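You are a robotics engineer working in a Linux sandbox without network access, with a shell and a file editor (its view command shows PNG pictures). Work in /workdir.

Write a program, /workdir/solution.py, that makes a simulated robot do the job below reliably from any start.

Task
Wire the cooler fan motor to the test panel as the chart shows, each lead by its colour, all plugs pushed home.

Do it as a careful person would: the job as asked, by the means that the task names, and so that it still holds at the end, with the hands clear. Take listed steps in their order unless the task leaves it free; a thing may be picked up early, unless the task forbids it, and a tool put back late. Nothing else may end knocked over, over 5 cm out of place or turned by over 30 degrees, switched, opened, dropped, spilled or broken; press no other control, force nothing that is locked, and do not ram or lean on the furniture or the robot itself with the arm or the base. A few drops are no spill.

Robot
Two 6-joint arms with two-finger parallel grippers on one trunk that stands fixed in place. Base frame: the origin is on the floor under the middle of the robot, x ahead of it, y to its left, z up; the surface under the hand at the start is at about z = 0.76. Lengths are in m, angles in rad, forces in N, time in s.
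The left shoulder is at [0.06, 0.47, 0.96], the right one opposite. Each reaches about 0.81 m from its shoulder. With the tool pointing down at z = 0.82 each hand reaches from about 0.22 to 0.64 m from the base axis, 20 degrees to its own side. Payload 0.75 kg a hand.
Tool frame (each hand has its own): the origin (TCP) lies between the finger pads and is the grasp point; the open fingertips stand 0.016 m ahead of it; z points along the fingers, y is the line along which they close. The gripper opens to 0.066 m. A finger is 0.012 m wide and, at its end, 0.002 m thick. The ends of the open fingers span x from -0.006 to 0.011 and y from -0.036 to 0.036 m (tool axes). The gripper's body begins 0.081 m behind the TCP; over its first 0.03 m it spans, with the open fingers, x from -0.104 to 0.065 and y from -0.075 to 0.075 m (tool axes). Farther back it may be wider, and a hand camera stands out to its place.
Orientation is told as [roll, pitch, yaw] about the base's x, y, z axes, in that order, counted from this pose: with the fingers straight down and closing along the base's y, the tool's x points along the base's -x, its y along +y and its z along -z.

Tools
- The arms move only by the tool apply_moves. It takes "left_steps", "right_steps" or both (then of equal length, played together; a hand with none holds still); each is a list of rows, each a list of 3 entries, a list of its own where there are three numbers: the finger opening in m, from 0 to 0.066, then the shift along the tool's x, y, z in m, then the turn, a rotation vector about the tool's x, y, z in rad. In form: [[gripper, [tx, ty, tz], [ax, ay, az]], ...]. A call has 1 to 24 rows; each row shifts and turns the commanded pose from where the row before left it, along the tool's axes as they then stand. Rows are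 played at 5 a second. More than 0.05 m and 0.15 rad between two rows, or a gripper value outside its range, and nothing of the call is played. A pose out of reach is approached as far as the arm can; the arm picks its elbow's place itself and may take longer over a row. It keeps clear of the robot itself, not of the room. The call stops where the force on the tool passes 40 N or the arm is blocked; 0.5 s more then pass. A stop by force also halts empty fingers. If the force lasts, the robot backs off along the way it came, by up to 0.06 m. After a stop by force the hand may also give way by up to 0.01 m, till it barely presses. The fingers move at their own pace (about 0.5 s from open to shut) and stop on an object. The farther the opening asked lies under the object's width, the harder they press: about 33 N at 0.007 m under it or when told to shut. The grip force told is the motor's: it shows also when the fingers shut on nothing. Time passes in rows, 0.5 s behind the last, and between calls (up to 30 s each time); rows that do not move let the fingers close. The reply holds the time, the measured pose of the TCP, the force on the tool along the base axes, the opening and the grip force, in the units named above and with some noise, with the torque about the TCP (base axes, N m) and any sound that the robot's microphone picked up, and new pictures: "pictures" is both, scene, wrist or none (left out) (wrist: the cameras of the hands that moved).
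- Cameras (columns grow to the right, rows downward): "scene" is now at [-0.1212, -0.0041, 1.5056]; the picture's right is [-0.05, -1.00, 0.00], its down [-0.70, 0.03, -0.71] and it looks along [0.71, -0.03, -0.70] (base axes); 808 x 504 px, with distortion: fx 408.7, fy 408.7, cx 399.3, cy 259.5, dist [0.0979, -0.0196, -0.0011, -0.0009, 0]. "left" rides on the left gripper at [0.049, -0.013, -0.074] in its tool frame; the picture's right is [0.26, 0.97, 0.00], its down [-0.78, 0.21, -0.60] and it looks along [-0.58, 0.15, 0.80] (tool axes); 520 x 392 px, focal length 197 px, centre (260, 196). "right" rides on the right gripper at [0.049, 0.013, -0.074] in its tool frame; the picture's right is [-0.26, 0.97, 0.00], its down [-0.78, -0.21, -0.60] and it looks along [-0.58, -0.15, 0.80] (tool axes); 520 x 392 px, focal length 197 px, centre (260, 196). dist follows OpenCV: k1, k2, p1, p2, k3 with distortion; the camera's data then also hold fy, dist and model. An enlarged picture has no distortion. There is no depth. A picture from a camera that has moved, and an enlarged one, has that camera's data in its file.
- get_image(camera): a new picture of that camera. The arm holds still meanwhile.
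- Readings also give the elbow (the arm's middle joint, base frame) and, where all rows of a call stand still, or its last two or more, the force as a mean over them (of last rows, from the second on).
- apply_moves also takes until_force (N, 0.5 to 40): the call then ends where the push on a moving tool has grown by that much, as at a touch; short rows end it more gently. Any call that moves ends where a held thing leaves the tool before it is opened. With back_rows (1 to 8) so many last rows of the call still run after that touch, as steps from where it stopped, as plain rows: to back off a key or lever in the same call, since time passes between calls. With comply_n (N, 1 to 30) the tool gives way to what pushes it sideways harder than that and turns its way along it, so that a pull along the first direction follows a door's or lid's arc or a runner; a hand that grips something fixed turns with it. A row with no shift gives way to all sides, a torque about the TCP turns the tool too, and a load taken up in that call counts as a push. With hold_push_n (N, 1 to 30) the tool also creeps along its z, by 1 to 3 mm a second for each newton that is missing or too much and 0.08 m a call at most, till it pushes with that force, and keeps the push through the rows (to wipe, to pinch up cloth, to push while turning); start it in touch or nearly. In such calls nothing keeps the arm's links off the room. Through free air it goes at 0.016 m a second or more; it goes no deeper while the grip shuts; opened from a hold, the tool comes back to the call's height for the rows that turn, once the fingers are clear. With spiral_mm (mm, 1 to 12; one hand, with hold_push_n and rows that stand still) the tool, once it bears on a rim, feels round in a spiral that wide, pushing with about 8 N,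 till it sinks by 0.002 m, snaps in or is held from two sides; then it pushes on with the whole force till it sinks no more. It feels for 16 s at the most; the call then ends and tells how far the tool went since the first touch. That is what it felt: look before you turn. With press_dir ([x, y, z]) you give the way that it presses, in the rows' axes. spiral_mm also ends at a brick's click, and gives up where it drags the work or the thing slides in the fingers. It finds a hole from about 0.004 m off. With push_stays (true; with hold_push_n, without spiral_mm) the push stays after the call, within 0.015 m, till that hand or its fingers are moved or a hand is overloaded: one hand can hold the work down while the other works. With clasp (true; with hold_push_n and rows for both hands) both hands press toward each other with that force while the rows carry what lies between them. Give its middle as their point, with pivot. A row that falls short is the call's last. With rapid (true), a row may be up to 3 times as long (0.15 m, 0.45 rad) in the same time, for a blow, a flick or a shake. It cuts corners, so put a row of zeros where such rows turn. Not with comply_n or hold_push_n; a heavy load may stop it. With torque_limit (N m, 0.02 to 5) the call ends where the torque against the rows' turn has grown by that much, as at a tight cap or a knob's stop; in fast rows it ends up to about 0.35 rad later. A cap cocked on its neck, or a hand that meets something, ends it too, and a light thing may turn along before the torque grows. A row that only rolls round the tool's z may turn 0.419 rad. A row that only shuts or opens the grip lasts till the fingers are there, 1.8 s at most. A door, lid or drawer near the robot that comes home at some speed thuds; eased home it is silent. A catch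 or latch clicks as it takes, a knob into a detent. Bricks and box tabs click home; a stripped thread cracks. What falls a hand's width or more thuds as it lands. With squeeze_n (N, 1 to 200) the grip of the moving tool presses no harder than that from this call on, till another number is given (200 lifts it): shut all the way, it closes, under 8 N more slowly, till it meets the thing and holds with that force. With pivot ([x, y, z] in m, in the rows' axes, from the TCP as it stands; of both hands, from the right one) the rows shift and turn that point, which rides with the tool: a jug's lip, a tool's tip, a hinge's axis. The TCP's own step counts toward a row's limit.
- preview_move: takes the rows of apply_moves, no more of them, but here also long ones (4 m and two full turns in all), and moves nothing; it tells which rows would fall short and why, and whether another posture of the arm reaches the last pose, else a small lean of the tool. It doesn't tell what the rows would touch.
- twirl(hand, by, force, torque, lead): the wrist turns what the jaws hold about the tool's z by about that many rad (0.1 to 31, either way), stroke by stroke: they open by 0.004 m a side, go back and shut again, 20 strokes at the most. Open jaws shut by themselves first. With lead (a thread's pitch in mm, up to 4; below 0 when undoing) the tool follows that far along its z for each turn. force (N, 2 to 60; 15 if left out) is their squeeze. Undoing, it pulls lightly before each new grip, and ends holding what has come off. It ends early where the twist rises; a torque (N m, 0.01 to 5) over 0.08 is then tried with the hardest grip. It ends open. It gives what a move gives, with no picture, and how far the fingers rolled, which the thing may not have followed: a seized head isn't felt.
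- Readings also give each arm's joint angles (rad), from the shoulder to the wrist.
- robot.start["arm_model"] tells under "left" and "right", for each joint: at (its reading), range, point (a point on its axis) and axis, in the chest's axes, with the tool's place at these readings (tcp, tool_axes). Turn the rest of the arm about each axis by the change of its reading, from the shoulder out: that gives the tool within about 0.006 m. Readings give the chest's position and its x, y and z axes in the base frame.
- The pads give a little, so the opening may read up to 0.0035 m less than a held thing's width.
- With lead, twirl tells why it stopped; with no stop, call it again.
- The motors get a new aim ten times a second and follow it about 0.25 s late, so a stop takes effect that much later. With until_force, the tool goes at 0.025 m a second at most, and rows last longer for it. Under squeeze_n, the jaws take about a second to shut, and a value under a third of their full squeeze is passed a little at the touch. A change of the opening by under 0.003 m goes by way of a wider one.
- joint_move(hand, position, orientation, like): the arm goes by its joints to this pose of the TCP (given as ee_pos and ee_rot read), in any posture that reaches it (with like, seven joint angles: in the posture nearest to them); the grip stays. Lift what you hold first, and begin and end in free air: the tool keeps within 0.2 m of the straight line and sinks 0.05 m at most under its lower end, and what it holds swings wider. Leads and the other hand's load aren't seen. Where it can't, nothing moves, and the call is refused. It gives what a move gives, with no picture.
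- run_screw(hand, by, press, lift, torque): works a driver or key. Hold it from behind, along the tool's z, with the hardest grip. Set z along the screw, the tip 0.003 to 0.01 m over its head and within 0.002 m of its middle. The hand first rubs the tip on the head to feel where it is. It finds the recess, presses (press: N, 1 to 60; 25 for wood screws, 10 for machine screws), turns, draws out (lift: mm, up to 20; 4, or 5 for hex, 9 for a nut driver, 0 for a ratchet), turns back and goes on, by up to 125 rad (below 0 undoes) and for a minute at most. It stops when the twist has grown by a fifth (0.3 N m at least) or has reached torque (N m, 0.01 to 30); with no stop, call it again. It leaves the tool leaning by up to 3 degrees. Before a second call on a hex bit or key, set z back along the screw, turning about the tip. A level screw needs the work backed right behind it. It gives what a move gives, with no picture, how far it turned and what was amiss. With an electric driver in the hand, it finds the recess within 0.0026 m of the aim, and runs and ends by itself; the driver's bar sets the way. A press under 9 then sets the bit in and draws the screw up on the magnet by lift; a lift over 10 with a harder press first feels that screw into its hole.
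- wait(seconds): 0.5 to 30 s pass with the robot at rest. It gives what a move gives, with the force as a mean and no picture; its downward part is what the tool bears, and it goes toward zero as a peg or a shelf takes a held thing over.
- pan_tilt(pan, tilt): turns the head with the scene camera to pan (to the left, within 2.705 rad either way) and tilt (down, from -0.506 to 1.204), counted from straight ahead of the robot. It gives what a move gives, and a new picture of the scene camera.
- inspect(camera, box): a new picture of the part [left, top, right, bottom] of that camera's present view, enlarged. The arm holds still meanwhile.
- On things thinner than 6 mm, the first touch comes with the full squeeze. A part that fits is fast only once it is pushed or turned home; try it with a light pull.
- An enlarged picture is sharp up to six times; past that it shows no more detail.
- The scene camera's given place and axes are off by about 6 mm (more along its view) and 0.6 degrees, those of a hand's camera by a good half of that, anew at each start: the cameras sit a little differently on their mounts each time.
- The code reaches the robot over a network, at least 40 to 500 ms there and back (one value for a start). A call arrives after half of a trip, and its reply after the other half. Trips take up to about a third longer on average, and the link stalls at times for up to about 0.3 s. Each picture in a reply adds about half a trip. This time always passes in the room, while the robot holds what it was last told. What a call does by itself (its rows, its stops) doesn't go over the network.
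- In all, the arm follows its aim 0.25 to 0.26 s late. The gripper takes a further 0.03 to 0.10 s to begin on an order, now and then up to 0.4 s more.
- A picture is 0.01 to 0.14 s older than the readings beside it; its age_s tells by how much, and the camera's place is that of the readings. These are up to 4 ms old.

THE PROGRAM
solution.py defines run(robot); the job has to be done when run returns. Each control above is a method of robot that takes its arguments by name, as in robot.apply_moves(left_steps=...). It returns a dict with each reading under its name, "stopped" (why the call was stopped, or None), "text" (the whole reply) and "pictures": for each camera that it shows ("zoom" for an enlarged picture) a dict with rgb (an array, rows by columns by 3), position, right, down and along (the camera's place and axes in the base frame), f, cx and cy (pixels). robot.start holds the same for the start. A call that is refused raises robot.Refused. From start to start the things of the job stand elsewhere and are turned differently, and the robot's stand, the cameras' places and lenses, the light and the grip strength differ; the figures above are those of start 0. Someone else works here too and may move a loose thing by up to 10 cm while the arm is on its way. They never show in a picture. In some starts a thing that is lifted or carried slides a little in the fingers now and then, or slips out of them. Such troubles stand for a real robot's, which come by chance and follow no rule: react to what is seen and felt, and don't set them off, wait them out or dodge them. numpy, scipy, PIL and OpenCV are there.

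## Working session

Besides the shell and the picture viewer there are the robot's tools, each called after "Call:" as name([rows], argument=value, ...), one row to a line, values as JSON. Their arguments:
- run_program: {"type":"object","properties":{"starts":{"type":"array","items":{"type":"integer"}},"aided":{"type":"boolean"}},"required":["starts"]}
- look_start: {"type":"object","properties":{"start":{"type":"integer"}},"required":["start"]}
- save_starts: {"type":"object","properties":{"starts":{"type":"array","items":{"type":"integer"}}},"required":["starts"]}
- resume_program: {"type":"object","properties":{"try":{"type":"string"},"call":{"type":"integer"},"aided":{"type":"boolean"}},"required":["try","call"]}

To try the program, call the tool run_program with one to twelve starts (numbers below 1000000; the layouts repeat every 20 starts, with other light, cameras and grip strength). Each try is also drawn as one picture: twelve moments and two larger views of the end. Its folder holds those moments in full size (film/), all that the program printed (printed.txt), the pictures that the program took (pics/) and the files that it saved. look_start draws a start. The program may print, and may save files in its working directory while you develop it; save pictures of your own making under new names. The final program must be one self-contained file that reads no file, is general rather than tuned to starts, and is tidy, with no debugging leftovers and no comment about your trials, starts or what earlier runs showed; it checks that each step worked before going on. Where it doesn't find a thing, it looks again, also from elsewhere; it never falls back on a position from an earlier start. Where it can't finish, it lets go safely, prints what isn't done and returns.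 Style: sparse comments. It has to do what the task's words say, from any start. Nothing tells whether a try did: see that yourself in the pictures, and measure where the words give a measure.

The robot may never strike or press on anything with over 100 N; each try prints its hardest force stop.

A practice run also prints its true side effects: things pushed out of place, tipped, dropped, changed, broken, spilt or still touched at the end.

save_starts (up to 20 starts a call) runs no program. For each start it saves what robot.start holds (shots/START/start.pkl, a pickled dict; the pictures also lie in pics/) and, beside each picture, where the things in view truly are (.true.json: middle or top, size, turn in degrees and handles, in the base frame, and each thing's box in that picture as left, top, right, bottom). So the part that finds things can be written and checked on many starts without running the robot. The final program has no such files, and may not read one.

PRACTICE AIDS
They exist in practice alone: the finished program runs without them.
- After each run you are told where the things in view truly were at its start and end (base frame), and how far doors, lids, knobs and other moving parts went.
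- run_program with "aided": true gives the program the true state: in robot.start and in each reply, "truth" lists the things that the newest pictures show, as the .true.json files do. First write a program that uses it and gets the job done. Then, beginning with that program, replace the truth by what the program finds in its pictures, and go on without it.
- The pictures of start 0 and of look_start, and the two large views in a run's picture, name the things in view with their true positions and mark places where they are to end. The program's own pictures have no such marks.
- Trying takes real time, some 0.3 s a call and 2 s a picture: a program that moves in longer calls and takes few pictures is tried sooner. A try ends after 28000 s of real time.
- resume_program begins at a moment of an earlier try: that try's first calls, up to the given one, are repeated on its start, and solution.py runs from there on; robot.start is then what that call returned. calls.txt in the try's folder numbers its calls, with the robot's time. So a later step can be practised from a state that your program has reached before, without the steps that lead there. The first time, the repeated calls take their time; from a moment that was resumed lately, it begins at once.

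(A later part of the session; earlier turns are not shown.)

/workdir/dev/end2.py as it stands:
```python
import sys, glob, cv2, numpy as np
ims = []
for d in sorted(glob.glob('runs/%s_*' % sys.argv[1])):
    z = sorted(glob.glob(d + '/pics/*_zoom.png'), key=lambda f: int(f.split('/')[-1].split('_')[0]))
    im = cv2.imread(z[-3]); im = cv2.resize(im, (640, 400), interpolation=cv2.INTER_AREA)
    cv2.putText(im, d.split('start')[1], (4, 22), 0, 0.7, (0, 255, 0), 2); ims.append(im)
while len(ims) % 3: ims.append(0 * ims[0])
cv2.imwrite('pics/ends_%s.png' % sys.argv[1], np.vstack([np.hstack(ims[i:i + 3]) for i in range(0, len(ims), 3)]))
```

View /workdir/pics/ends_028.png

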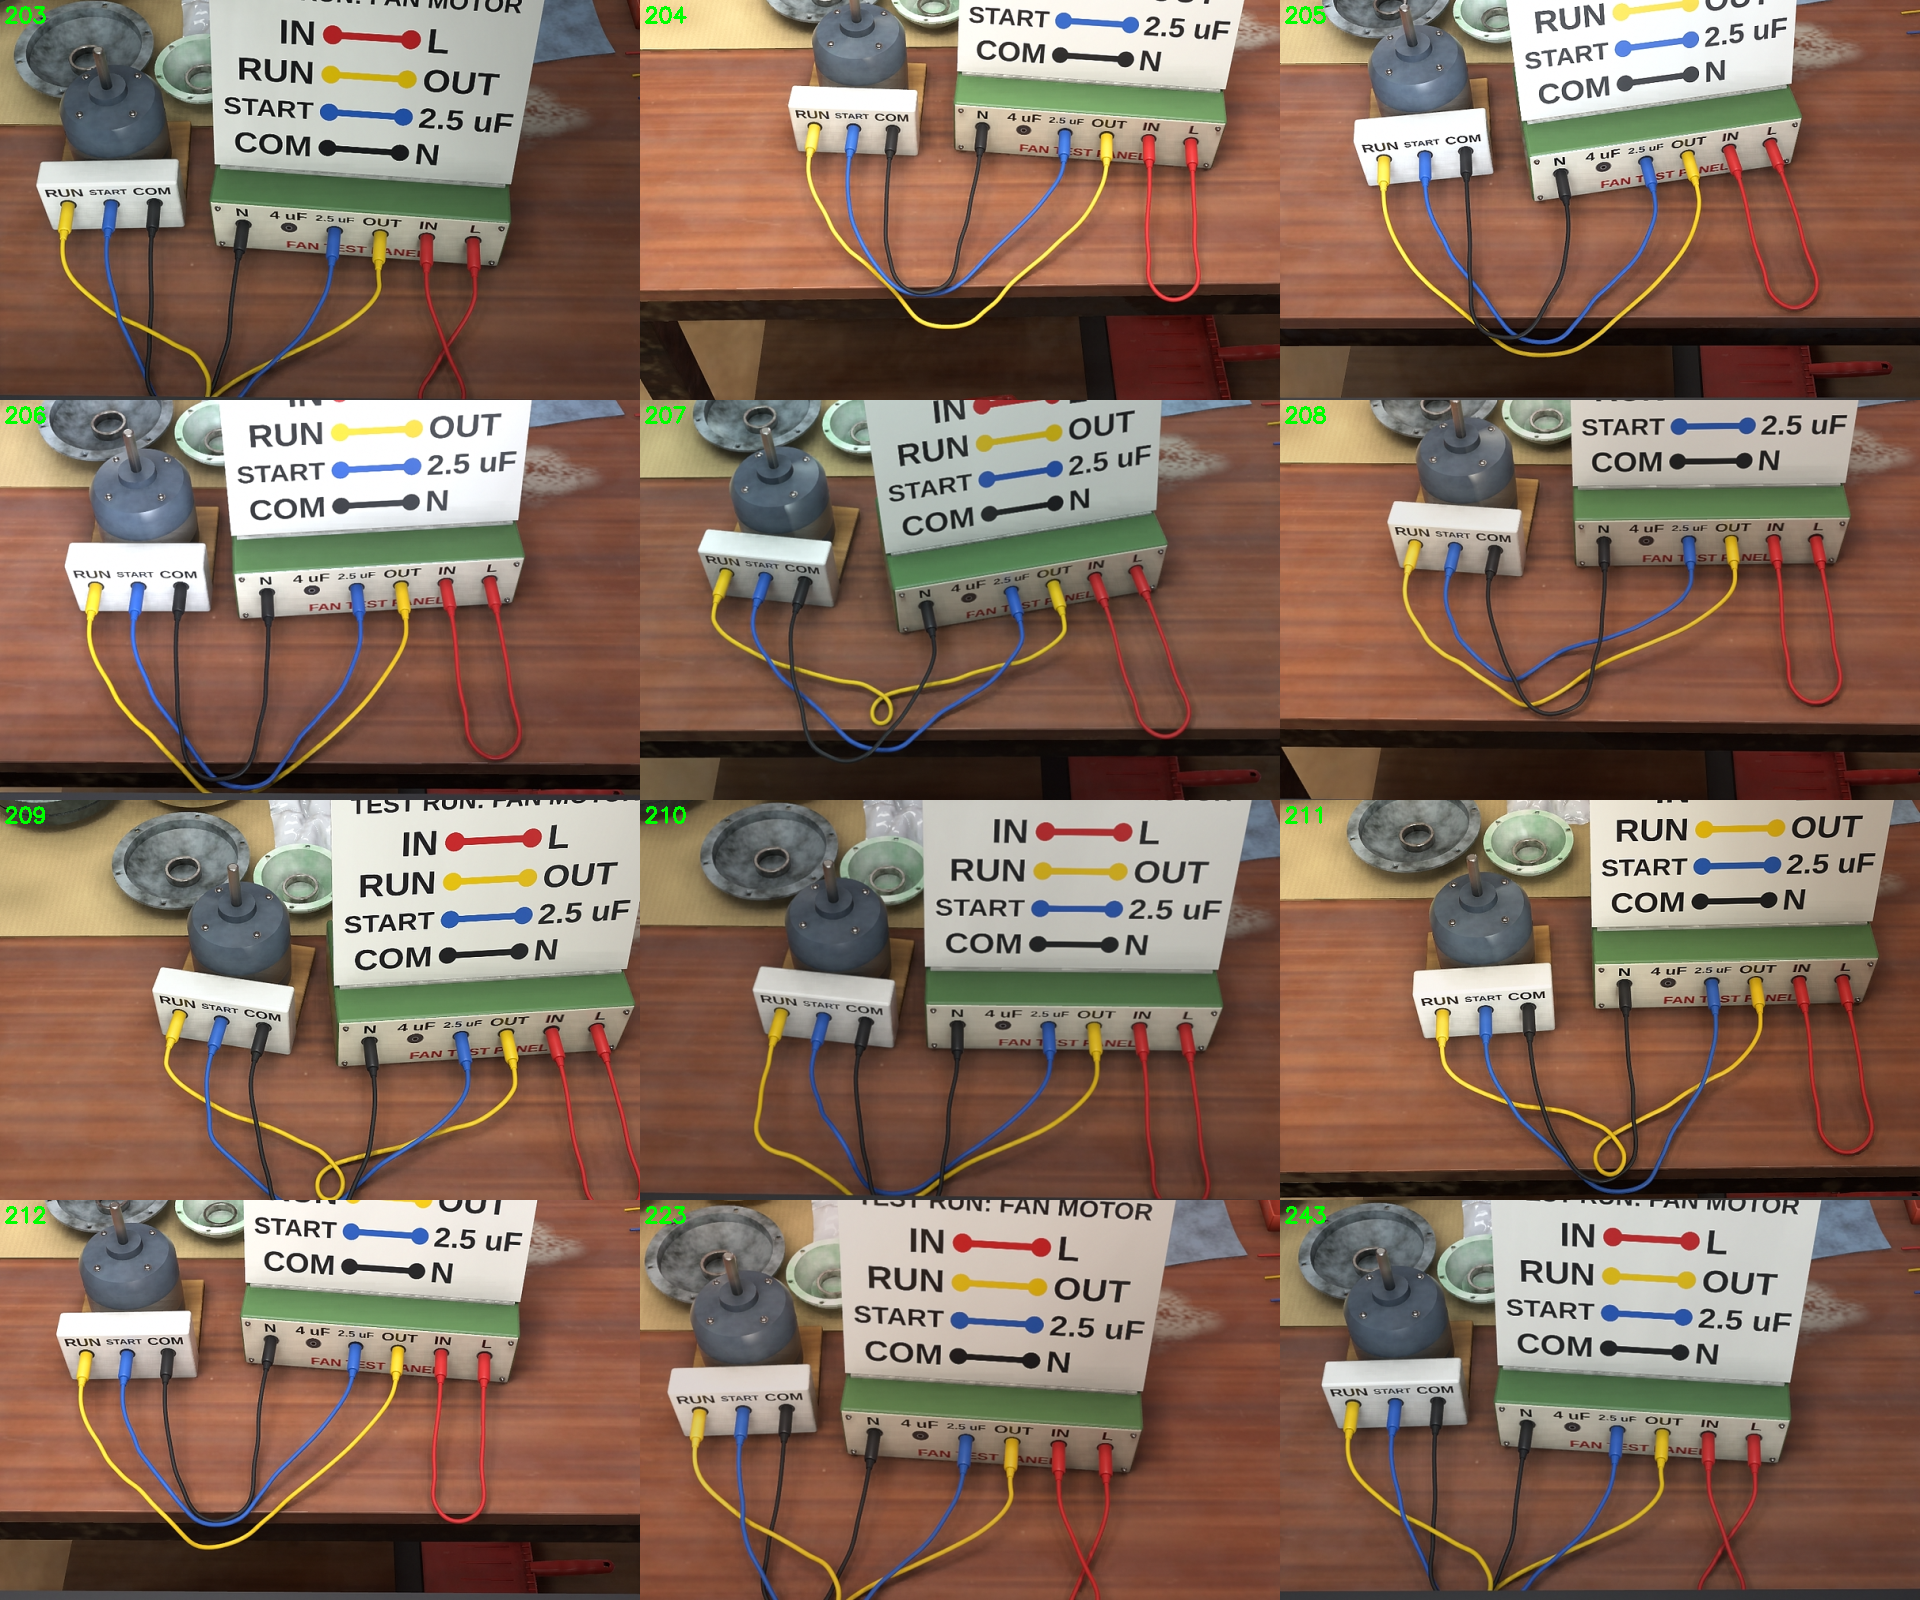

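Call:
run_program(starts=[213,214,215,216,217,218,219,220,221,222,229,230])

```text
start 213: the program ran to its end; ended at 667 s after 458 calls; force stops 0; side effects: none; picture: runs/029_start213/film.png
truly, at the start (base frame, m): red test lead middle [0.274, -0.39, 0.763]; red banana plug middle [0.269, -0.293, 0.766], turned -12.0 degrees; red banana plug middle [0.312, -0.301, 0.766], turned -12.0 degrees; yellow test lead middle [0.305, 0.463, 0.762]; yellow banana plug middle [0.258, 0.33, 0.766], turned -11.0 degrees; yellow banana plug middle [0.301, 0.322, 0.766], turned -11.0 degrees; blue test lead middle [0.429, 0.456, 0.762]; blue banana plug middle [0.407, 0.336, 0.766], turned -1.0 degrees; blue banana plug middle [0.451, 0.336, 0.766], turned -1.0 degrees; black test lead middle [0.373, -0.346, 0.763]; black banana plug middle [0.363, -0.24, 0.766], turned -8.0 degrees; black banana plug middle [0.407, -0.245, 0.766], turned -8.0 degrees; wiring chart middle [0.426, -0.037, 0.926], turned -86.0 degrees; cooler fan motor middle [0.4, 0.204, 0.843], turned -84.0 degrees; fan test panel middle [0.406, -0.038, 0.797], turned -86.0 degrees; green motor cover middle [0.575, 0.125, 0.778], turned 90.0 degrees
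truly, at the end (base frame, m): red test lead middle [0.253, -0.121, 0.785]; red banana plug middle [0.346, -0.099, 0.802], turned -54.0 degrees; red banana plug middle [0.346, -0.142, 0.802], turned -17.0 degrees; yellow test lead middle [0.232, 0.088, 0.776]; yellow banana plug middle [0.346, -0.057, 0.802], turned 111.0 degrees; yellow banana plug middle [0.349, 0.24, 0.802], turned -120.0 degrees; blue test lead middle [0.245, 0.092, 0.78]; blue banana plug middle [0.346, -0.015, 0.802], turned 92.0 degrees; blue banana plug middle [0.354, 0.2, 0.802], turned 120.0 degrees; black test lead middle [0.251, 0.115, 0.784]; black banana plug middle [0.357, 0.16, 0.802], turned 76.0 degrees; black banana plug middle [0.346, 0.068, 0.802], turned 89.0 degrees; oil can middle [0.5, -0.51, 0.853], turned 90.0 degrees; binding thread reel middle [0.505, -0.38, 0.785], turned 90.0 degrees; cooler fan motor middle [0.431, 0.208, 0.843], turned -84.0 degrees; blue lead wire middle [0.571, -0.47, 0.761]
truly, parts that move: grey motor shaft turns from 0 (shut) to 360 (open) degrees: 0.1 at the start, 0.1 to 0.1 on the way, 0.1 at the end

start 214: the program ran to its end; ended at 663 s after 481 calls; force stops 0; side effects: none; picture: runs/029_start214/film.png
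truly, at the start (base frame, m): red test lead middle [0.286, -0.412, 0.763]; red banana plug middle [0.244, -0.324, 0.766], turned 11.0 degrees; red banana plug middle [0.287, -0.315, 0.766], turned 11.0 degrees; yellow test lead middle [0.242, 0.371, 0.762]; yellow banana plug middle [0.226, 0.23, 0.766], turned 1.0 degrees; yellow banana plug middle [0.27, 0.232, 0.766], turned 1.0 degrees; blue test lead middle [0.42, 0.415, 0.762]; blue banana plug middle [0.356, 0.312, 0.766], turned -23.0 degrees; blue banana plug middle [0.397, 0.295, 0.766], turned -23.0 degrees; black test lead middle [0.416, -0.397, 0.763]; black banana plug middle [0.376, -0.298, 0.766], turned 8.0 degrees; black banana plug middle [0.42, -0.29, 0.766], turned 9.0 degrees; wiring chart middle [0.427, -0.101, 0.926], turned -90.0 degrees; cooler fan motor middle [0.389, 0.135, 0.843], turned -87.0 degrees; fan test panel middle [0.407, -0.101, 0.797], turned -90.0 degrees; green motor cover middle [0.575, 0.075, 0.778], turned 90.0 degrees
truly, at the end (base frame, m): red test lead middle [0.256, -0.188, 0.786]; red banana plug middle [0.349, -0.165, 0.802], turned -86.0 degrees; red banana plug middle [0.349, -0.207, 0.802], turned 18.0 degrees; yellow test lead middle [0.254, 0.035, 0.794]; yellow banana plug middle [0.349, -0.123, 0.802], turned -79.0 degrees; yellow banana plug middle [0.349, 0.176, 0.802], turned -110.0 degrees; blue test lead middle [0.263, 0.045, 0.799]; blue banana plug middle [0.349, -0.081, 0.802], turned -90.0 degrees; blue banana plug middle [0.351, 0.136, 0.802], turned -86.0 degrees; black test lead middle [0.25, 0.047, 0.786]; black banana plug middle [0.353, 0.096, 0.802], turned -81.0 degrees; black banana plug middle [0.349, 0.003, 0.802], turned 85.0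 degrees; oil can middle [0.5, -0.56, 0.853], turned 90.0 degrees; binding thread reel middle [0.505, -0.43, 0.785], turned 90.0 degrees; wiring chart middle [0.442, -0.102, 0.926], turned -90.0 degrees; cooler fan motor middle [0.428, 0.139, 0.843], turned -87.0 degrees

start 215: the program ran to its end; ended at 764 s after 439 calls; force stops 0; side effects: none; picture: runs/029_start215/film.png
truly, at the start (base frame, m): red test lead middle [0.268, -0.363, 0.763]; red banana plug middle [0.302, -0.272, 0.766], turned -35.0 degrees; red banana plug middle [0.338, -0.296, 0.766], turned -35.0 degrees; yellow test lead middle [0.415, 0.452, 0.762]; yellow banana plug middle [0.328, 0.34, 0.766], turned -30.0 degrees; yellow banana plug middle [0.366, 0.319, 0.766], turned -29.0 degrees; blue test lead middle [0.511, 0.46, 0.764]; blue banana plug middle [0.461, 0.352, 0.766], turned 150.0 degrees; blue banana plug middle [0.504, 0.344, 0.766], turned -92.0 degrees; black test lead middle [0.502, -0.403, 0.763]; black banana plug middle [0.498, -0.297, 0.766], turned -11.0 degrees; black banana plug middle [0.541, -0.305, 0.766], turned -11.0 degrees; wiring chart middle [0.457, -0.043, 0.926], turned -96.0 degrees; cooler fan motor middle [0.458, 0.204, 0.843], turned -95.0 degrees; fan test panel middle [0.437, -0.041, 0.797], turned -96.0 degrees; green motor cover middle [0.625, 0.125, 0.778], turned 90.0 degrees
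truly, at the end (base frame, m): red test lead middle [0.265, -0.113, 0.787]; red banana plug middle [0.36, -0.099, 0.802], turned -88.0 degrees; red banana plug middle [0.356, -0.141, 0.802], turned 88.0 degrees; yellow test lead middle [0.267, 0.109, 0.772]; yellow banana plug middle [0.363, -0.057, 0.802], turned -95.0 degrees; yellow banana plug middle [0.385, 0.251, 0.802], turned 165.0 degrees; blue test lead middle [0.289, 0.105, 0.785]; blue banana plug middle [0.365, -0.015, 0.802], turned -93.0 degrees; blue banana plug middle [0.381, 0.211, 0.802], turned 83.0 degrees; black test lead middle [0.275, 0.126, 0.782]; black banana plug middle [0.377, 0.171, 0.802], turned 87.0 degrees; black banana plug middle [0.373, 0.069, 0.802], turned 85.0 degrees; oil can middle [0.55, -0.51, 0.853], turned 90.0 degrees; cooler fan motor middle [0.458, 0.204, 0.843], turned -95.0 degrees; binding thread reel middle [0.556, -0.38, 0.785], turned 95.0 degrees
truly, parts that move: grey motor shaft turns from 0 (shut) to 360 (open) degrees: 0.1 at the start, 0.1 to 0.1 on the way, 0.1 at the end

start 216: the program ran to its end; ended at 650 s after 438 calls; force stops 0; side effects: none; picture: runs/029_start216/film.png
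truly, at the start (base frame, m): red test lead middle [0.301, -0.483, 0.763]; red banana plug middle [0.269, -0.391, 0.766], turned 5.0 degrees; red banana plug middle [0.313, -0.386, 0.766], turned 5.0 degrees; yellow test lead middle [0.212, 0.294, 0.762]; yellow banana plug middle [0.267, 0.163, 0.766], turned -148.0 degrees; yellow banana plug middle [0.305, 0.187, 0.766], turned -137.0 degrees; blue test lead middle [0.465, 0.359, 0.762]; blue banana plug middle [0.413, 0.25, 0.766], turned -16.0 degrees; blue banana plug middle [0.455, 0.238, 0.766], turned -16.0 degrees; black test lead middle [0.458, -0.469, 0.763]; black banana plug middle [0.402, -0.38, 0.766], turned 23.0 degrees; black banana plug middle [0.442, -0.363, 0.766], turned 23.0 degrees; wiring chart middle [0.426, -0.159, 0.926], turned -86.0 degrees; cooler fan motor middle [0.4, 0.069, 0.843], turned -94.0 degrees; fan test panel middle [0.407, -0.161, 0.797], turned -86.0 degrees; green motor cover middle [0.575, 0.025, 0.778], turned 90.0 degrees
truly, at the end (base frame, m): red test lead middle [0.257, -0.245, 0.787]; red banana plug middle [0.35, -0.222, 0.802], turned -86.0 degrees; red banana plug middle [0.35, -0.264, 0.802], turned -69.0 degrees; yellow test lead middle [0.245, -0.021, 0.797]; yellow banana plug middle [0.35, -0.18, 0.802], turned -90.0 degrees; yellow banana plug middle [0.359, 0.112, 0.802], turned 92.0 degrees; blue test lead middle [0.251, -0.019, 0.792]; blue banana plug middle [0.349, -0.138, 0.802], turned -89.0 degrees; blue banana plug middle [0.356, 0.073, 0.802], turned 91.0 degrees; black test lead middle [0.25, -0.013, 0.787]; black banana plug middle [0.354, 0.033, 0.802], turned -91.0 degrees; black banana plug middle [0.348, -0.054, 0.802], turned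 -71.0 degrees; wiring chart middle [0.442, -0.158, 0.926], turned -89.0 degrees; binding thread reel middle [0.505, -0.48, 0.785], turned 90.0 degrees; oil can middle [0.5, -0.61, 0.853], turned 90.0 degrees; fan test panel middle [0.424, -0.159, 0.797], turned -89.0 degrees
truly, parts that move: grey motor shaft turns from 0 (shut) to 360 (open) degrees: 0.1 at the start, 0.1 to 0.1 on the way, 0.1 at the end

start 217: the program ran to its end; ended at 506 s after 366 calls; force stops 0; side effects: none; picture: runs/029_start217/film.png
truly, at the start (base frame, m): red test lead middle [0.324, -0.373, 0.763]; red banana plug middle [0.336, -0.276, 0.766], turned -22.0 degrees; red banana plug middle [0.377, -0.292, 0.766], turned -22.0 degrees; yellow test lead middle [0.321, 0.364, 0.762]; yellow banana plug middle [0.278, 0.229, 0.766], turned -10.0 degrees; yellow banana plug middle [0.321, 0.223, 0.766], turned -10.0 degrees; blue test lead middle [0.506, 0.48, 0.762]; blue banana plug middle [0.465, 0.366, 0.766], turned -10.0 degrees; blue banana plug middle [0.509, 0.359, 0.766], turned -10.0 degrees; black test lead middle [0.498, -0.39, 0.763]; black banana plug middle [0.433, -0.311, 0.766], turned 34.0 degrees; black banana plug middle [0.469, -0.286, 0.766], turned 35.0 degrees; wiring chart middle [0.503, -0.048, 0.926], turned -89.0 degrees; fan test panel middle [0.483, -0.048, 0.797], turned -89.0 degrees; cooler fan motor middle [0.467, 0.201, 0.843], turned -95.0 degrees; binding thread reel middle [0.555, -0.38, 0.785], turned 90.0 degrees
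truly, at the end (base frame, m): red test lead middle [0.317, -0.135, 0.786]; red banana plug middle [0.409, -0.112, 0.802], turned -63.0 degrees; red banana plug middle [0.41, -0.154, 0.802], turned 38.0 degrees; yellow test lead middle [0.3, 0.097, 0.795]; yellow banana plug middle [0.409, -0.07, 0.802], turned -48.0 degrees; yellow banana plug middle [0.392, 0.247, 0.802], turned 125.0 degrees; blue test lead middle [0.306, 0.104, 0.794]; blue banana plug middle [0.408, -0.028, 0.802], turned -90.0 degrees; blue banana plug middle [0.389, 0.207, 0.802], turned -94.0 degrees; black test lead middle [0.297, 0.11, 0.791]; black banana plug middle [0.387, 0.167, 0.802], turned 176.0 degrees; black banana plug middle [0.407, 0.056, 0.802], turned 90.0 degrees; oil can middle [0.55, -0.51, 0.853], turned 90.0 degrees; cooler fan motor middle [0.467, 0.201, 0.843], turned -94.0 degrees; binding thread reel middle [0.555, -0.38, 0.785], turned 90.0 degrees
truly, parts that move: grey motor shaft turns from 0 (shut) to 360 (open) degrees: 0.1 at the start, 0.1 to 0.1 on the way, 0.1 at the end

start 218: the program ran to its end; ended at 591 s after 422 calls; force stops 0; side effects: none; picture: runs/029_start218/film.png
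truly, at the start (base frame, m): red test lead middle [0.327, -0.393, 0.763]; red banana plug middle [0.293, -0.302, 0.766], turned 5.0 degrees; red banana plug middle [0.337, -0.297, 0.766], turned 5.0 degrees; yellow test lead middle [0.283, 0.379, 0.762]; yellow banana plug middle [0.265, 0.238, 0.766], turned 1.0 degrees; yellow banana plug middle [0.309, 0.239, 0.766], turned 1.0 degrees; blue test lead middle [0.455, 0.386, 0.762]; blue banana plug middle [0.408, 0.274, 0.766], turned -13.0 degrees; blue banana plug middle [0.451, 0.264, 0.766], turned -13.0 degrees; black test lead middle [0.429, -0.448, 0.763]; black banana plug middle [0.438, -0.342, 0.766], turned -18.0 degrees; black banana plug middle [0.48, -0.355, 0.766], turned -18.0 degrees; cooler fan motor middle [0.458, 0.153, 0.843], turned -89.0 degrees; wiring chart middle [0.473, -0.094, 0.926], turned -98.0 degrees; fan test panel middle [0.454, -0.091, 0.797], turned -98.0 degrees; green motor cover middle [0.625, 0.075, 0.778], turned 90.0 degrees
truly, at the end (base frame, m): red test lead middle [0.276, -0.152, 0.786]; red banana plug middle [0.371, -0.143, 0.802], turned -96.0 degrees; red banana plug middle [0.364, -0.185, 0.802], turned 52.0 degrees; yellow test lead middle [0.268, 0.055, 0.777]; yellow banana plug middle [0.377, -0.101, 0.802], turned -87.0 degrees; yellow banana plug middle [0.381, 0.192, 0.802], turned 113.0 degrees; blue test lead middle [0.277, 0.051, 0.777]; blue banana plug middle [0.383, -0.06, 0.802], turned -101.0 degrees; blue banana plug middle [0.381, 0.152, 0.802], turned 155.0 degrees; black test lead middle [0.296, 0.067, 0.783]; black banana plug middle [0.394, 0.023, 0.802], turned -52.0 degrees; black banana plug middle [0.382, 0.112, 0.802], turned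 97.0 degrees; oil can middle [0.55, -0.56, 0.853], turned 90.0 degrees; binding thread reel middle [0.555, -0.43, 0.785], turned 90.0 degrees; wiring chart middle [0.473, -0.094, 0.926], turned -98.0 degrees; cooler fan motor middle [0.459, 0.153, 0.843], turned -89.0 degrees

start 219: the program ran to its end; ended at 572 s after 396 calls; force stops 0; side effects: none; picture: runs/029_start219/film.png
truly, at the start (base frame, m): red test lead middle [0.344, -0.341, 0.763]; red banana plug middle [0.295, -0.257, 0.766], turned 16.0 degrees; red banana plug middle [0.337, -0.244, 0.766], turned 16.0 degrees; yellow test lead middle [0.331, 0.362, 0.762]; yellow banana plug middle [0.318, 0.224, 0.766], turned -2.0 degrees; yellow banana plug middle [0.362, 0.223, 0.766], turned -1.0 degrees; blue test lead middle [0.434, 0.435, 0.762]; blue banana plug middle [0.367, 0.334, 0.766], turned -23.0 degrees; blue banana plug middle [0.407, 0.316, 0.766], turned -24.0 degrees; black test lead middle [0.449, -0.372, 0.763]; black banana plug middle [0.46, -0.267, 0.766], turned -19.0 degrees; black banana plug middle [0.502, -0.28, 0.766], turned -19.0 degrees; wiring chart middle [0.458, -0.086, 0.926], turned -93.0 degrees; fan test panel middle [0.438, -0.085, 0.797], turned -93.0 degrees; cooler fan motor middle [0.459, 0.149, 0.843], turned -86.0 degrees; binding thread reel middle [0.555, -0.38, 0.785], turned 90.0 degrees
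truly, at the end (base frame, m): red test lead middle [0.267, -0.16, 0.785]; red banana plug middle [0.36, -0.144, 0.802], turned 53.0 degrees; red banana plug middle [0.358, -0.186, 0.802], turned 74.0 degrees; yellow test lead middle [0.257, 0.041, 0.766]; yellow banana plug middle [0.363, -0.102, 0.802], turned -94.0 degrees; yellow banana plug middle [0.378, 0.183, 0.802], turned 135.0 degrees; blue test lead middle [0.269, 0.046, 0.774]; blue banana plug middle [0.365, -0.06, 0.802], turned -94.0 degrees; blue banana plug middle [0.381, 0.143, 0.802], turned -120.0 degrees; black test lead middle [0.277, 0.068, 0.78]; black banana plug middle [0.384, 0.103, 0.802], turned -95.0 degrees; black banana plug middle [0.37, 0.024, 0.802], turned 85.0 degrees; oil can middle [0.55, -0.51, 0.853], turned 90.0 degrees; binding thread reel middle [0.555, -0.38, 0.785], turned 90.0 degrees; wiring chart middle [0.458, -0.086, 0.926], turned -93.0 degrees

start 220: the program ran to its end; ended at 561 s after 412 calls; force stops 0; side effects: none; picture: runs/029_start220/film.png
truly, at the start (base frame, m): red test lead middle [0.353, -0.424, 0.763]; red banana plug middle [0.338, -0.328, 0.766], turned -6.0 degrees; red banana plug middle [0.382, -0.332, 0.766], turned -6.0 degrees; yellow test lead middle [0.369, 0.282, 0.762]; yellow banana plug middle [0.346, 0.143, 0.766], turned -1.0 degrees; yellow banana plug middle [0.39, 0.142, 0.766], turned -1.0 degrees; blue test lead middle [0.505, 0.413, 0.762]; blue banana plug middle [0.441, 0.31, 0.766], turned -22.0 degrees; blue banana plug middle [0.482, 0.294, 0.766], turned -22.0 degrees; black test lead middle [0.549, -0.407, 0.763]; black banana plug middle [0.541, -0.301, 0.766], turned -8.0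 degrees; black banana plug middle [0.584, -0.306, 0.766], turned -8.0 degrees; wiring chart middle [0.535, -0.118, 0.926], turned -89.0 degrees; cooler fan motor middle [0.495, 0.141, 0.843], turned -87.0 degrees; fan test panel middle [0.515, -0.119, 0.797], turned -89.0 degrees
truly, at the end (base frame, m): red test lead middle [0.349, -0.206, 0.786]; red banana plug middle [0.441, -0.182, 0.802], turned -86.0 degrees; red banana plug middle [0.441, -0.225, 0.802], turned -85.0 degrees; yellow test lead middle [0.34, 0.014, 0.784]; yellow banana plug middle [0.415, 0.176, 0.802], turned 115.0 degrees; yellow banana plug middle [0.44, -0.14, 0.802], turned -91.0 degrees; blue test lead middle [0.328, 0.019, 0.788]; blue banana plug middle [0.44, -0.098, 0.802], turned -90.0 degrees; blue banana plug middle [0.418, 0.136, 0.802], turned -88.0 degrees; black test lead middle [0.33, 0.029, 0.788]; black banana plug middle [0.42, 0.096, 0.802], turned 151.0 degrees; black banana plug middle [0.438, -0.015, 0.802], turned 89.0 degrees; oil can middle [0.6, -0.56, 0.853], turned 90.0 degrees; binding thread reel middle [0.605, -0.43, 0.785], turned 90.0 degrees
the plug slipped out of the fingers

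start 221: the program ran to its end; ended at 672 s after 477 calls; force stops 0; side effects: none; picture: runs/029_start221/film.png
truly, at the start (base frame, m): red test lead middle [0.325, -0.433, 0.763]; red banana plug middle [0.281, -0.346, 0.766], turned 12.0 degrees; red banana plug middle [0.324, -0.336, 0.766], turned 12.0 degrees; yellow test lead middle [0.333, 0.343, 0.762]; yellow banana plug middle [0.296, 0.206, 0.766], turned -7.0 degrees; yellow banana plug middle [0.34, 0.201, 0.766], turned -7.0 degrees; blue test lead middle [0.454, 0.316, 0.762]; blue banana plug middle [0.439, 0.195, 0.766], turned 2.0 degrees; blue banana plug middle [0.483, 0.197, 0.766], turned 2.0 degrees; black test lead middle [0.45, -0.462, 0.763]; black banana plug middle [0.425, -0.358, 0.766], turned 1.0 degrees; black banana plug middle [0.469, -0.357, 0.766], turned 1.0 degrees; wiring chart middle [0.466, -0.174, 0.926], turned -96.0 degrees; cooler fan motor middle [0.385, 0.053, 0.843], turned -88.0 degrees; fan test panel middle [0.446, -0.173, 0.797], turned -96.0 degrees; green motor cover middle [0.625, 0.025, 0.778], turned 90.0 degrees
truly, at the end (base frame, m): red test lead middle [0.271, -0.24, 0.786]; red banana plug middle [0.365, -0.228, 0.802], turned 57.0 degrees; red banana plug middle [0.362, -0.27, 0.802], turned 82.0 degrees; yellow test lead middle [0.247, -0.05, 0.761]; yellow banana plug middle [0.37, -0.186, 0.802], turned -137.0 degrees; yellow banana plug middle [0.346, 0.095, 0.802], turned 103.0 degrees; blue test lead middle [0.257, -0.047, 0.772]; blue banana plug middle [0.374, -0.144, 0.802], turned -97.0 degrees; blue banana plug middle [0.347, 0.055, 0.802], turned -103.0 degrees; black test lead middle [0.268,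 -0.033, 0.776]; black banana plug middle [0.347, 0.015, 0.802], turned 90.0 degrees; black banana plug middle [0.383, -0.061, 0.802], turned 82.0 degrees; wiring chart middle [0.466, -0.174, 0.926], turned -96.0 degrees; binding thread reel middle [0.555, -0.48, 0.785], turned 90.0 degrees; oil can middle [0.55, -0.61, 0.853], turned 90.0 degrees; fan test panel middle [0.446, -0.173, 0.797], turned -96.0 degrees
the left arm cannot lift the yellow lead clear
the left arm cannot lift the yellow lead clear

start 222: the program ran to its end; ended at 733 s after 555 calls; force stops 0; side effects: none; picture: runs/029_start222/film.png
truly, at the start (base frame, m): red test lead middle [0.25, -0.328, 0.763]; red banana plug middle [0.247, -0.231, 0.766], turned -13.0 degrees; red banana plug middle [0.29, -0.24, 0.766], turned -13.0 degrees; yellow test lead middle [0.248, 0.434, 0.762]; yellow banana plug middle [0.243, 0.293, 0.766], turned 6.0 degrees; yellow banana plug middle [0.286, 0.298, 0.766], turned 6.0 degrees; blue test lead middle [0.401, 0.42, 0.762]; blue banana plug middle [0.411, 0.299, 0.766], turned 14.0 degrees; blue banana plug middle [0.453, 0.31, 0.766], turned 14.0 degrees; black test lead middle [0.454, -0.386, 0.763]; black banana plug middle [0.387, -0.303, 0.766], turned 26.0 degrees; black banana plug middle [0.426, -0.283, 0.766], turned 26.0 degrees; wiring chart middle [0.41, -0.084, 0.926], turned -90.0 degrees; cooler fan motor middle [0.376, 0.146, 0.843], turned -88.0 degrees; fan test panel middle [0.391, -0.083, 0.797], turned -90.0 degrees; green motor cover middle [0.575, 0.125, 0.778], turned 90.0 degrees
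truly, at the end (base frame, m): red test lead middle [0.248, -0.17, 0.785]; red banana plug middle [0.34, -0.146, 0.802], turned 51.0 degrees; red banana plug middle [0.341, -0.188, 0.802], turned 5.0 degrees; yellow test lead middle [0.22, 0.036, 0.773]; yellow banana plug middle [0.339, -0.104, 0.802], turned -89.0 degrees; yellow banana plug middle [0.332, 0.184, 0.802], turned -121.0 degrees; blue test lead middle [0.231, 0.039, 0.778]; blue banana plug middle [0.338, -0.062, 0.802], turned -98.0 degrees; blue banana plug middle [0.334, 0.144, 0.802], turned 102.0 degrees; black test lead middle [0.237, 0.052, 0.78]; black banana plug middle [0.336, 0.104, 0.802], turned -88.0 degrees; black banana plug middle [0.336, 0.022, 0.802], turned 90.0 degrees; oil can middle [0.501, -0.512, 0.853], turned 90.0 degrees; binding thread reel middle [0.505, -0.38, 0.785], turned 90.0 degrees; cooler fan motor middle [0.412, 0.147, 0.843], turned -88.0 degrees; wiring chart middle [0.43, -0.081, 0.926], turned -89.0 degrees
the black plug sits badly in the fingers

start 229: the program ran to its end; ended at 739 s after 535 calls; force stops 0; side effects: none; picture: runs/029_start229/film.png
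truly, at the start (base frame, m): red test lead middle [0.298, -0.473, 0.763]; red banana plug middle [0.25, -0.389, 0.766], turned 15.0 degrees; red banana plug middle [0.292, -0.376, 0.766], turned 15.0 degrees; yellow test lead middle [0.295, 0.193, 0.762]; yellow banana plug middle [0.258, 0.057, 0.766], turned -7.0 degrees; yellow banana plug middle [0.302, 0.052, 0.766], turned -7.0 degrees; blue test lead middle [0.42, 0.378, 0.762]; blue banana plug middle [0.389, 0.261, 0.766], turned -6.0 degrees; blue banana plug middle [0.432, 0.257, 0.766], turned -6.0 degrees; black test lead middle [0.389, -0.45, 0.763]; black banana plug middle [0.415, -0.347, 0.766], turned -27.0 degrees; black banana plug middle [0.455, -0.367, 0.766], turned -27.0 degrees; wiring chart middle [0.41, -0.147, 0.926], turned -85.0 degrees; cooler fan motor middle [0.406, 0.088, 0.843], turned -102.0 degrees; fan test panel middle [0.39, -0.148, 0.797], turned -85.0 degrees; green motor cover middle [0.575, 0.025, 0.778], turned 90.0 degrees
truly, at the end (base frame, m): red test lead middle [0.261, -0.237, 0.785]; red banana plug middle [0.352, -0.209, 0.802], turned -83.0 degrees; red banana plug middle [0.355, -0.251, 0.802], turned 55.0 degrees; yellow test lead middle [0.274, -0.008, 0.781]; yellow banana plug middle [0.371, 0.139, 0.802], turned 108.0 degrees; yellow banana plug middle [0.349, -0.167, 0.802], turned -154.0 degrees; blue test lead middle [0.257, 0.005, 0.789]; blue banana plug middle [0.347, -0.125, 0.802], turned -87.0 degrees; blue banana plug middle [0.363, 0.1, 0.802], turned 88.0 degrees; black test lead middle [0.248, 0.015, 0.787]; black banana plug middle [0.354, 0.061, 0.802], turned -98.0 degrees; black banana plug middle [0.34, -0.041, 0.802], turned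 85.0 degrees; binding thread reel middle [0.505, -0.48, 0.785], turned 90.0 degrees; oil can middle [0.5, -0.61, 0.853], turned 90.0 degrees; wiring chart middle [0.438, -0.14, 0.926], turned -86.0 degrees; fan test panel middle [0.422, -0.141, 0.797], turned -86.0 degrees
truly, parts that move: grey motor shaft turns from 0 (shut) to 360 (open) degrees: 0.1 at the start, 0.1 to 0.1 on the way, 0.1 at the end

start 230: the program ran to its end; ended at 803 s after 490 calls; force stops 0; side effects: none; picture: runs/029_start230/film.png
truly, at the start (base frame, m): red test lead middle [0.319, -0.449, 0.763]; red banana plug middle [0.285, -0.358, 0.766], turned 6.0 degrees; red banana plug middle [0.329, -0.353, 0.766], turned 6.0 degrees; yellow test lead middle [0.292, 0.259, 0.762]; yellow banana plug middle [0.223, 0.136, 0.766], turned -21.0 degrees; yellow banana plug middle [0.265, 0.121, 0.766], turned -21.0 degrees; blue test lead middle [0.471, 0.415, 0.762]; blue banana plug middle [0.403, 0.32, 0.766], turned -35.0 degrees; blue banana plug middle [0.439, 0.295, 0.766], turned -35.0 degrees; black test lead middle [0.456, -0.461, 0.763]; black banana plug middle [0.458, -0.357, 0.766], turned -9.0 degrees; black banana plug middle [0.502, -0.363, 0.766], turned -8.0 degrees; wiring chart middle [0.427, -0.11, 0.926], turned -86.0 degrees; cooler fan motor middle [0.401, 0.117, 0.843], turned -95.0 degrees; fan test panel middle [0.407, -0.111, 0.797], turned -86.0 degrees; green motor cover middle [0.575, 0.075, 0.778], turned 90.0 degrees
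truly, at the end (base frame, m): red test lead middle [0.258, -0.196, 0.786]; red banana plug middle [0.35, -0.173, 0.802], turned -86.0 degrees; red banana plug middle [0.351, -0.215, 0.802], turned 4.0 degrees; yellow test lead middle [0.246, 0.032, 0.794]; yellow banana plug middle [0.35, -0.131, 0.802], turned -87.0 degrees; yellow banana plug middle [0.362, 0.16, 0.802], turned -121.0 degrees; blue test lead middle [0.258, 0.028, 0.793]; blue banana plug middle [0.349, -0.089, 0.802], turned -90.0 degrees; blue banana plug middle [0.359, 0.12, 0.802], turned -97.0 degrees; black test lead middle [0.25, 0.034, 0.788]; black banana plug middle [0.354, 0.08, 0.802], turned -93.0 degrees; black banana plug middle [0.349, -0.005, 0.802], turned -65.0 degrees; oil can middle [0.5, -0.56, 0.853], turned 90.0 degrees; binding thread reel middle [0.504, -0.431, 0.785], turned 96.0 degrees; wiring chart middle [0.442, -0.108, 0.926], turned -89.0 degrees; blue lead wire middle [0.571, -0.52, 0.761]
truly, parts that move: grey motor shaft turns from 0 (shut) to 360 (open) degrees: 0.1 at the start, 0.1 to 0.1 on the way, 0.1 at the end
```

```bash
cd /workdir && python3 dev/end2.py 029 && cat > /tmp/dep.py <<'E'
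import numpy as np
# true end places in mm: panel plugs N, 2.5, OUT, IN, L; motor plugs RUN, START, COM; chart middle; motor middle (end, or start where not eased; None if unknown)
T={
203:([350,69,344,-15,341,-57,337,-99,334,-141],[370,231,372,192,373,152],None,(449,195)),
223:([346,69,340,-15,337,-56,334,-99,331,-140],[369,231,371,191,374,151],None,(449,194)),
243:([347,68,340,-15,337,-57,333,-99,331,-141],[370,233,372,193,374,153],None,(449,196)),
204:([491,-25,481,-108,477,-150,473,-192,469,-234],[493,145,491,105,489,65],(574,-140),(569,100)),
205:([412,42,428,-41,436,-82,443,-123,451,-165],[431,217,436,177,441,138],(525,-44),(512,187)),
206:([381,63,387,-21,390,-62,394,-105,397,-147],[388,225,388,185,388,145],(483,-35),(465,185)),
207:([390,45,407,-37,414,-78,423,-120,432,-161],[431,248,426,208,419,169],(503,-39),(502,198)),
208:([456,7,458,-77,460,-119,461,-161,461,-203],[451,194,448,154,445,115],(553,-96),(525,148)),
209:([340,-42,346,-125,348,-167,351,-209,355,-251],[372,137,364,98,356,58],(438,-141),None),
210:([350,-4,350,-88,350,-130,350,-172,351,-214],[362,161,358,122,353,82],(443,-108),None),
211:([401,-26,402,-110,404,-152,404,-194,405,-236],[369,144,372,104,373,64],(497,-129),(442,109)),
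212:([448,56,439,-27,436,-69,433,-111,428,-152],[429,235,430,195,432,155],(532,-57),(508,198)),
213:([346,68,346,-15,346,-57,346,-99,346,-142],[349,240,354,200,357,160],None,(431,208)),
214:([349,3,349,-81,349,-123,349,-165,349,-207],[349,176,351,136,353,96],(442,-102),(428,139)),
215:([373,69,365,-15,363,-57,360,-99,356,-141],[385,251,381,211,377,171],None,(458,204)),
216:([348,-54,349,-138,350,-180,350,-222,350,-264],[359,112,356,73,354,33],(442,-158),None),
217:([407,56,408,-28,409,-70,409,-112,410,-154],[392,247,389,207,387,167],(503,-48),(467,201)),
218:([394,23,383,-60,377,-101,371,-143,364,-185],[381,192,381,152,382,112],(473,-94),(459,153)),
219:([370,24,365,-60,363,-102,360,-144,358,-186],[378,183,381,143,384,103],(458,-86),(459,149)),
220:([438,-15,440,-98,440,-140,441,-182,441,-225],[415,176,418,136,420,96],(535,-118),(495,141)),
221:([383,-61,374,-144,370,-186,365,-228,362,-270],[346,95,347,55,347,15],(466,-174),None),
222:([336,22,338,-62,339,-104,340,-146,341,-188],[332,184,334,144,336,104],(430,-81),(412,147)),
229:([340,-41,347,-125,349,-167,352,-209,355,-251],[371,139,363,100,354,61],(438,-140),None),
230:([349,-5,349,-89,350,-131,350,-173,351,-215],[362,160,359,120,354,80],(442,-108),None)}
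for s,(P,M,c,m) in T.items():
    out=[]
    for pts,mid in ((P,c),(M,m)):
        p=np.reshape(pts,(-1,2)).astype(float); n=np.linalg.svd(p-p.mean(0))[2][1]; n*=np.sign(n[0])
        out.append(f"spread {np.ptp(p@n):.1f} " + (f"stand-off {(mid-p.mean(0))@n:.1f}" if mid else "-"))
    print(s,*out,sep=' | ')
E
python3 /tmp/dep.py; md5sum solution.py; grep -n "#" solution.py; grep -nE "open\(|pickle|imwrite|truth|import " solution.py
```

```text
203 | spread 0.8 - | spread 0.5 stand-off 77.4
223 | spread 0.1 - | spread 0.5 stand-off 77.7
243 | spread 1.3 - | spread 0.0 stand-off 77.1
204 | spread 1.3 stand-off 95.1 | spread 0.0 stand-off 78.2
205 | spread 0.7 stand-off 94.9 | spread 0.1 stand-off 76.6
206 | spread 0.7 stand-off 94.4 | spread 0.0 stand-off 77.0
207 | spread 1.3 stand-off 94.2 | spread 1.1 stand-off 77.3
208 | spread 1.2 stand-off 94.1 | spread 0.0 stand-off 77.3
209 | spread 1.2 stand-off 91.0 | spread 0.1 -
210 | spread 0.9 stand-off 92.8 | spread 0.4 -
211 | spread 1.2 stand-off 94.1 | spread 1.0 stand-off 70.8
212 | spread 1.8 stand-off 94.5 | spread 0.5 stand-off 77.7
213 | spread 0.0 - | spread 1.0 stand-off 78.1
214 | spread 0.0 stand-off 93.0 | spread 0.0 stand-off 77.1
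215 | spread 1.6 - | spread 0.0 stand-off 77.3
216 | spread 0.9 stand-off 92.7 | spread 0.5 -
217 | spread 0.6 stand-off 94.6 | spread 0.5 stand-off 77.9
218 | spread 1.1 stand-off 94.3 | spread 0.5 stand-off 77.7
219 | spread 0.6 stand-off 94.2 | spread 0.0 stand-off 78.2
220 | spread 0.8 stand-off 95.2 | spread 0.5 stand-off 77.5
221 | spread 1.3 stand-off 94.3 | spread 0.5 -
222 | spread 0.0 stand-off 91.5 | spread 0.0 stand-off 78.1
229 | spread 1.1 stand-off 90.5 | spread 0.5 -
230 | spread 0.8 stand-off 92.3 | spread 1.0 -
90172ade8de0da39e4653847a40df1fb  solution.py
9:# Leads in working order: the two sockets of each, and its length between the plugs.
18:FLANK = 0.585  # the arms keep within the robot's own half width, clear of walls
19:# A plug, measured from the middle of its body.
34:# A fit that breaks down counts as a setback too.
367:# The ways in which a plug of a colour may show.
559:# Where a lying plug shows its colour and where it does not, in its own axes.
1002:# Before a socket the plug waits low and nose up, so that its wire stays off the robot's platform.
1004:# To ease a unit back at a socket: how far to its left the fingers push, their opening, and how far ahead
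1005:# the socket must be for the loops to hang clear of the platform. No socket is shifted by more than LEEWAY.
1058:            # The fullest view goes first, as it tells which sockets the others show.
1410:            # Shut fingers pass between the wires, and part them as they open.
1421:        # A pin that lies under a seated plug is drawn out from there first.
1517:        # The farther out the camera sits, the more its own finger hides, and the hand steps aside for it.
1592:            # A pin that enters goes on under a growing push; one on the rim stops dead, but may slip in when eased.
1649:            # Meeting the face early or late tells how far off the plug was judged along the line of sight.
2:from collections import namedtuple
3:from itertools import combinations, product
5:import cv2
6:import numpy as np
7:from scipy.spatial.transform import Rotation
```

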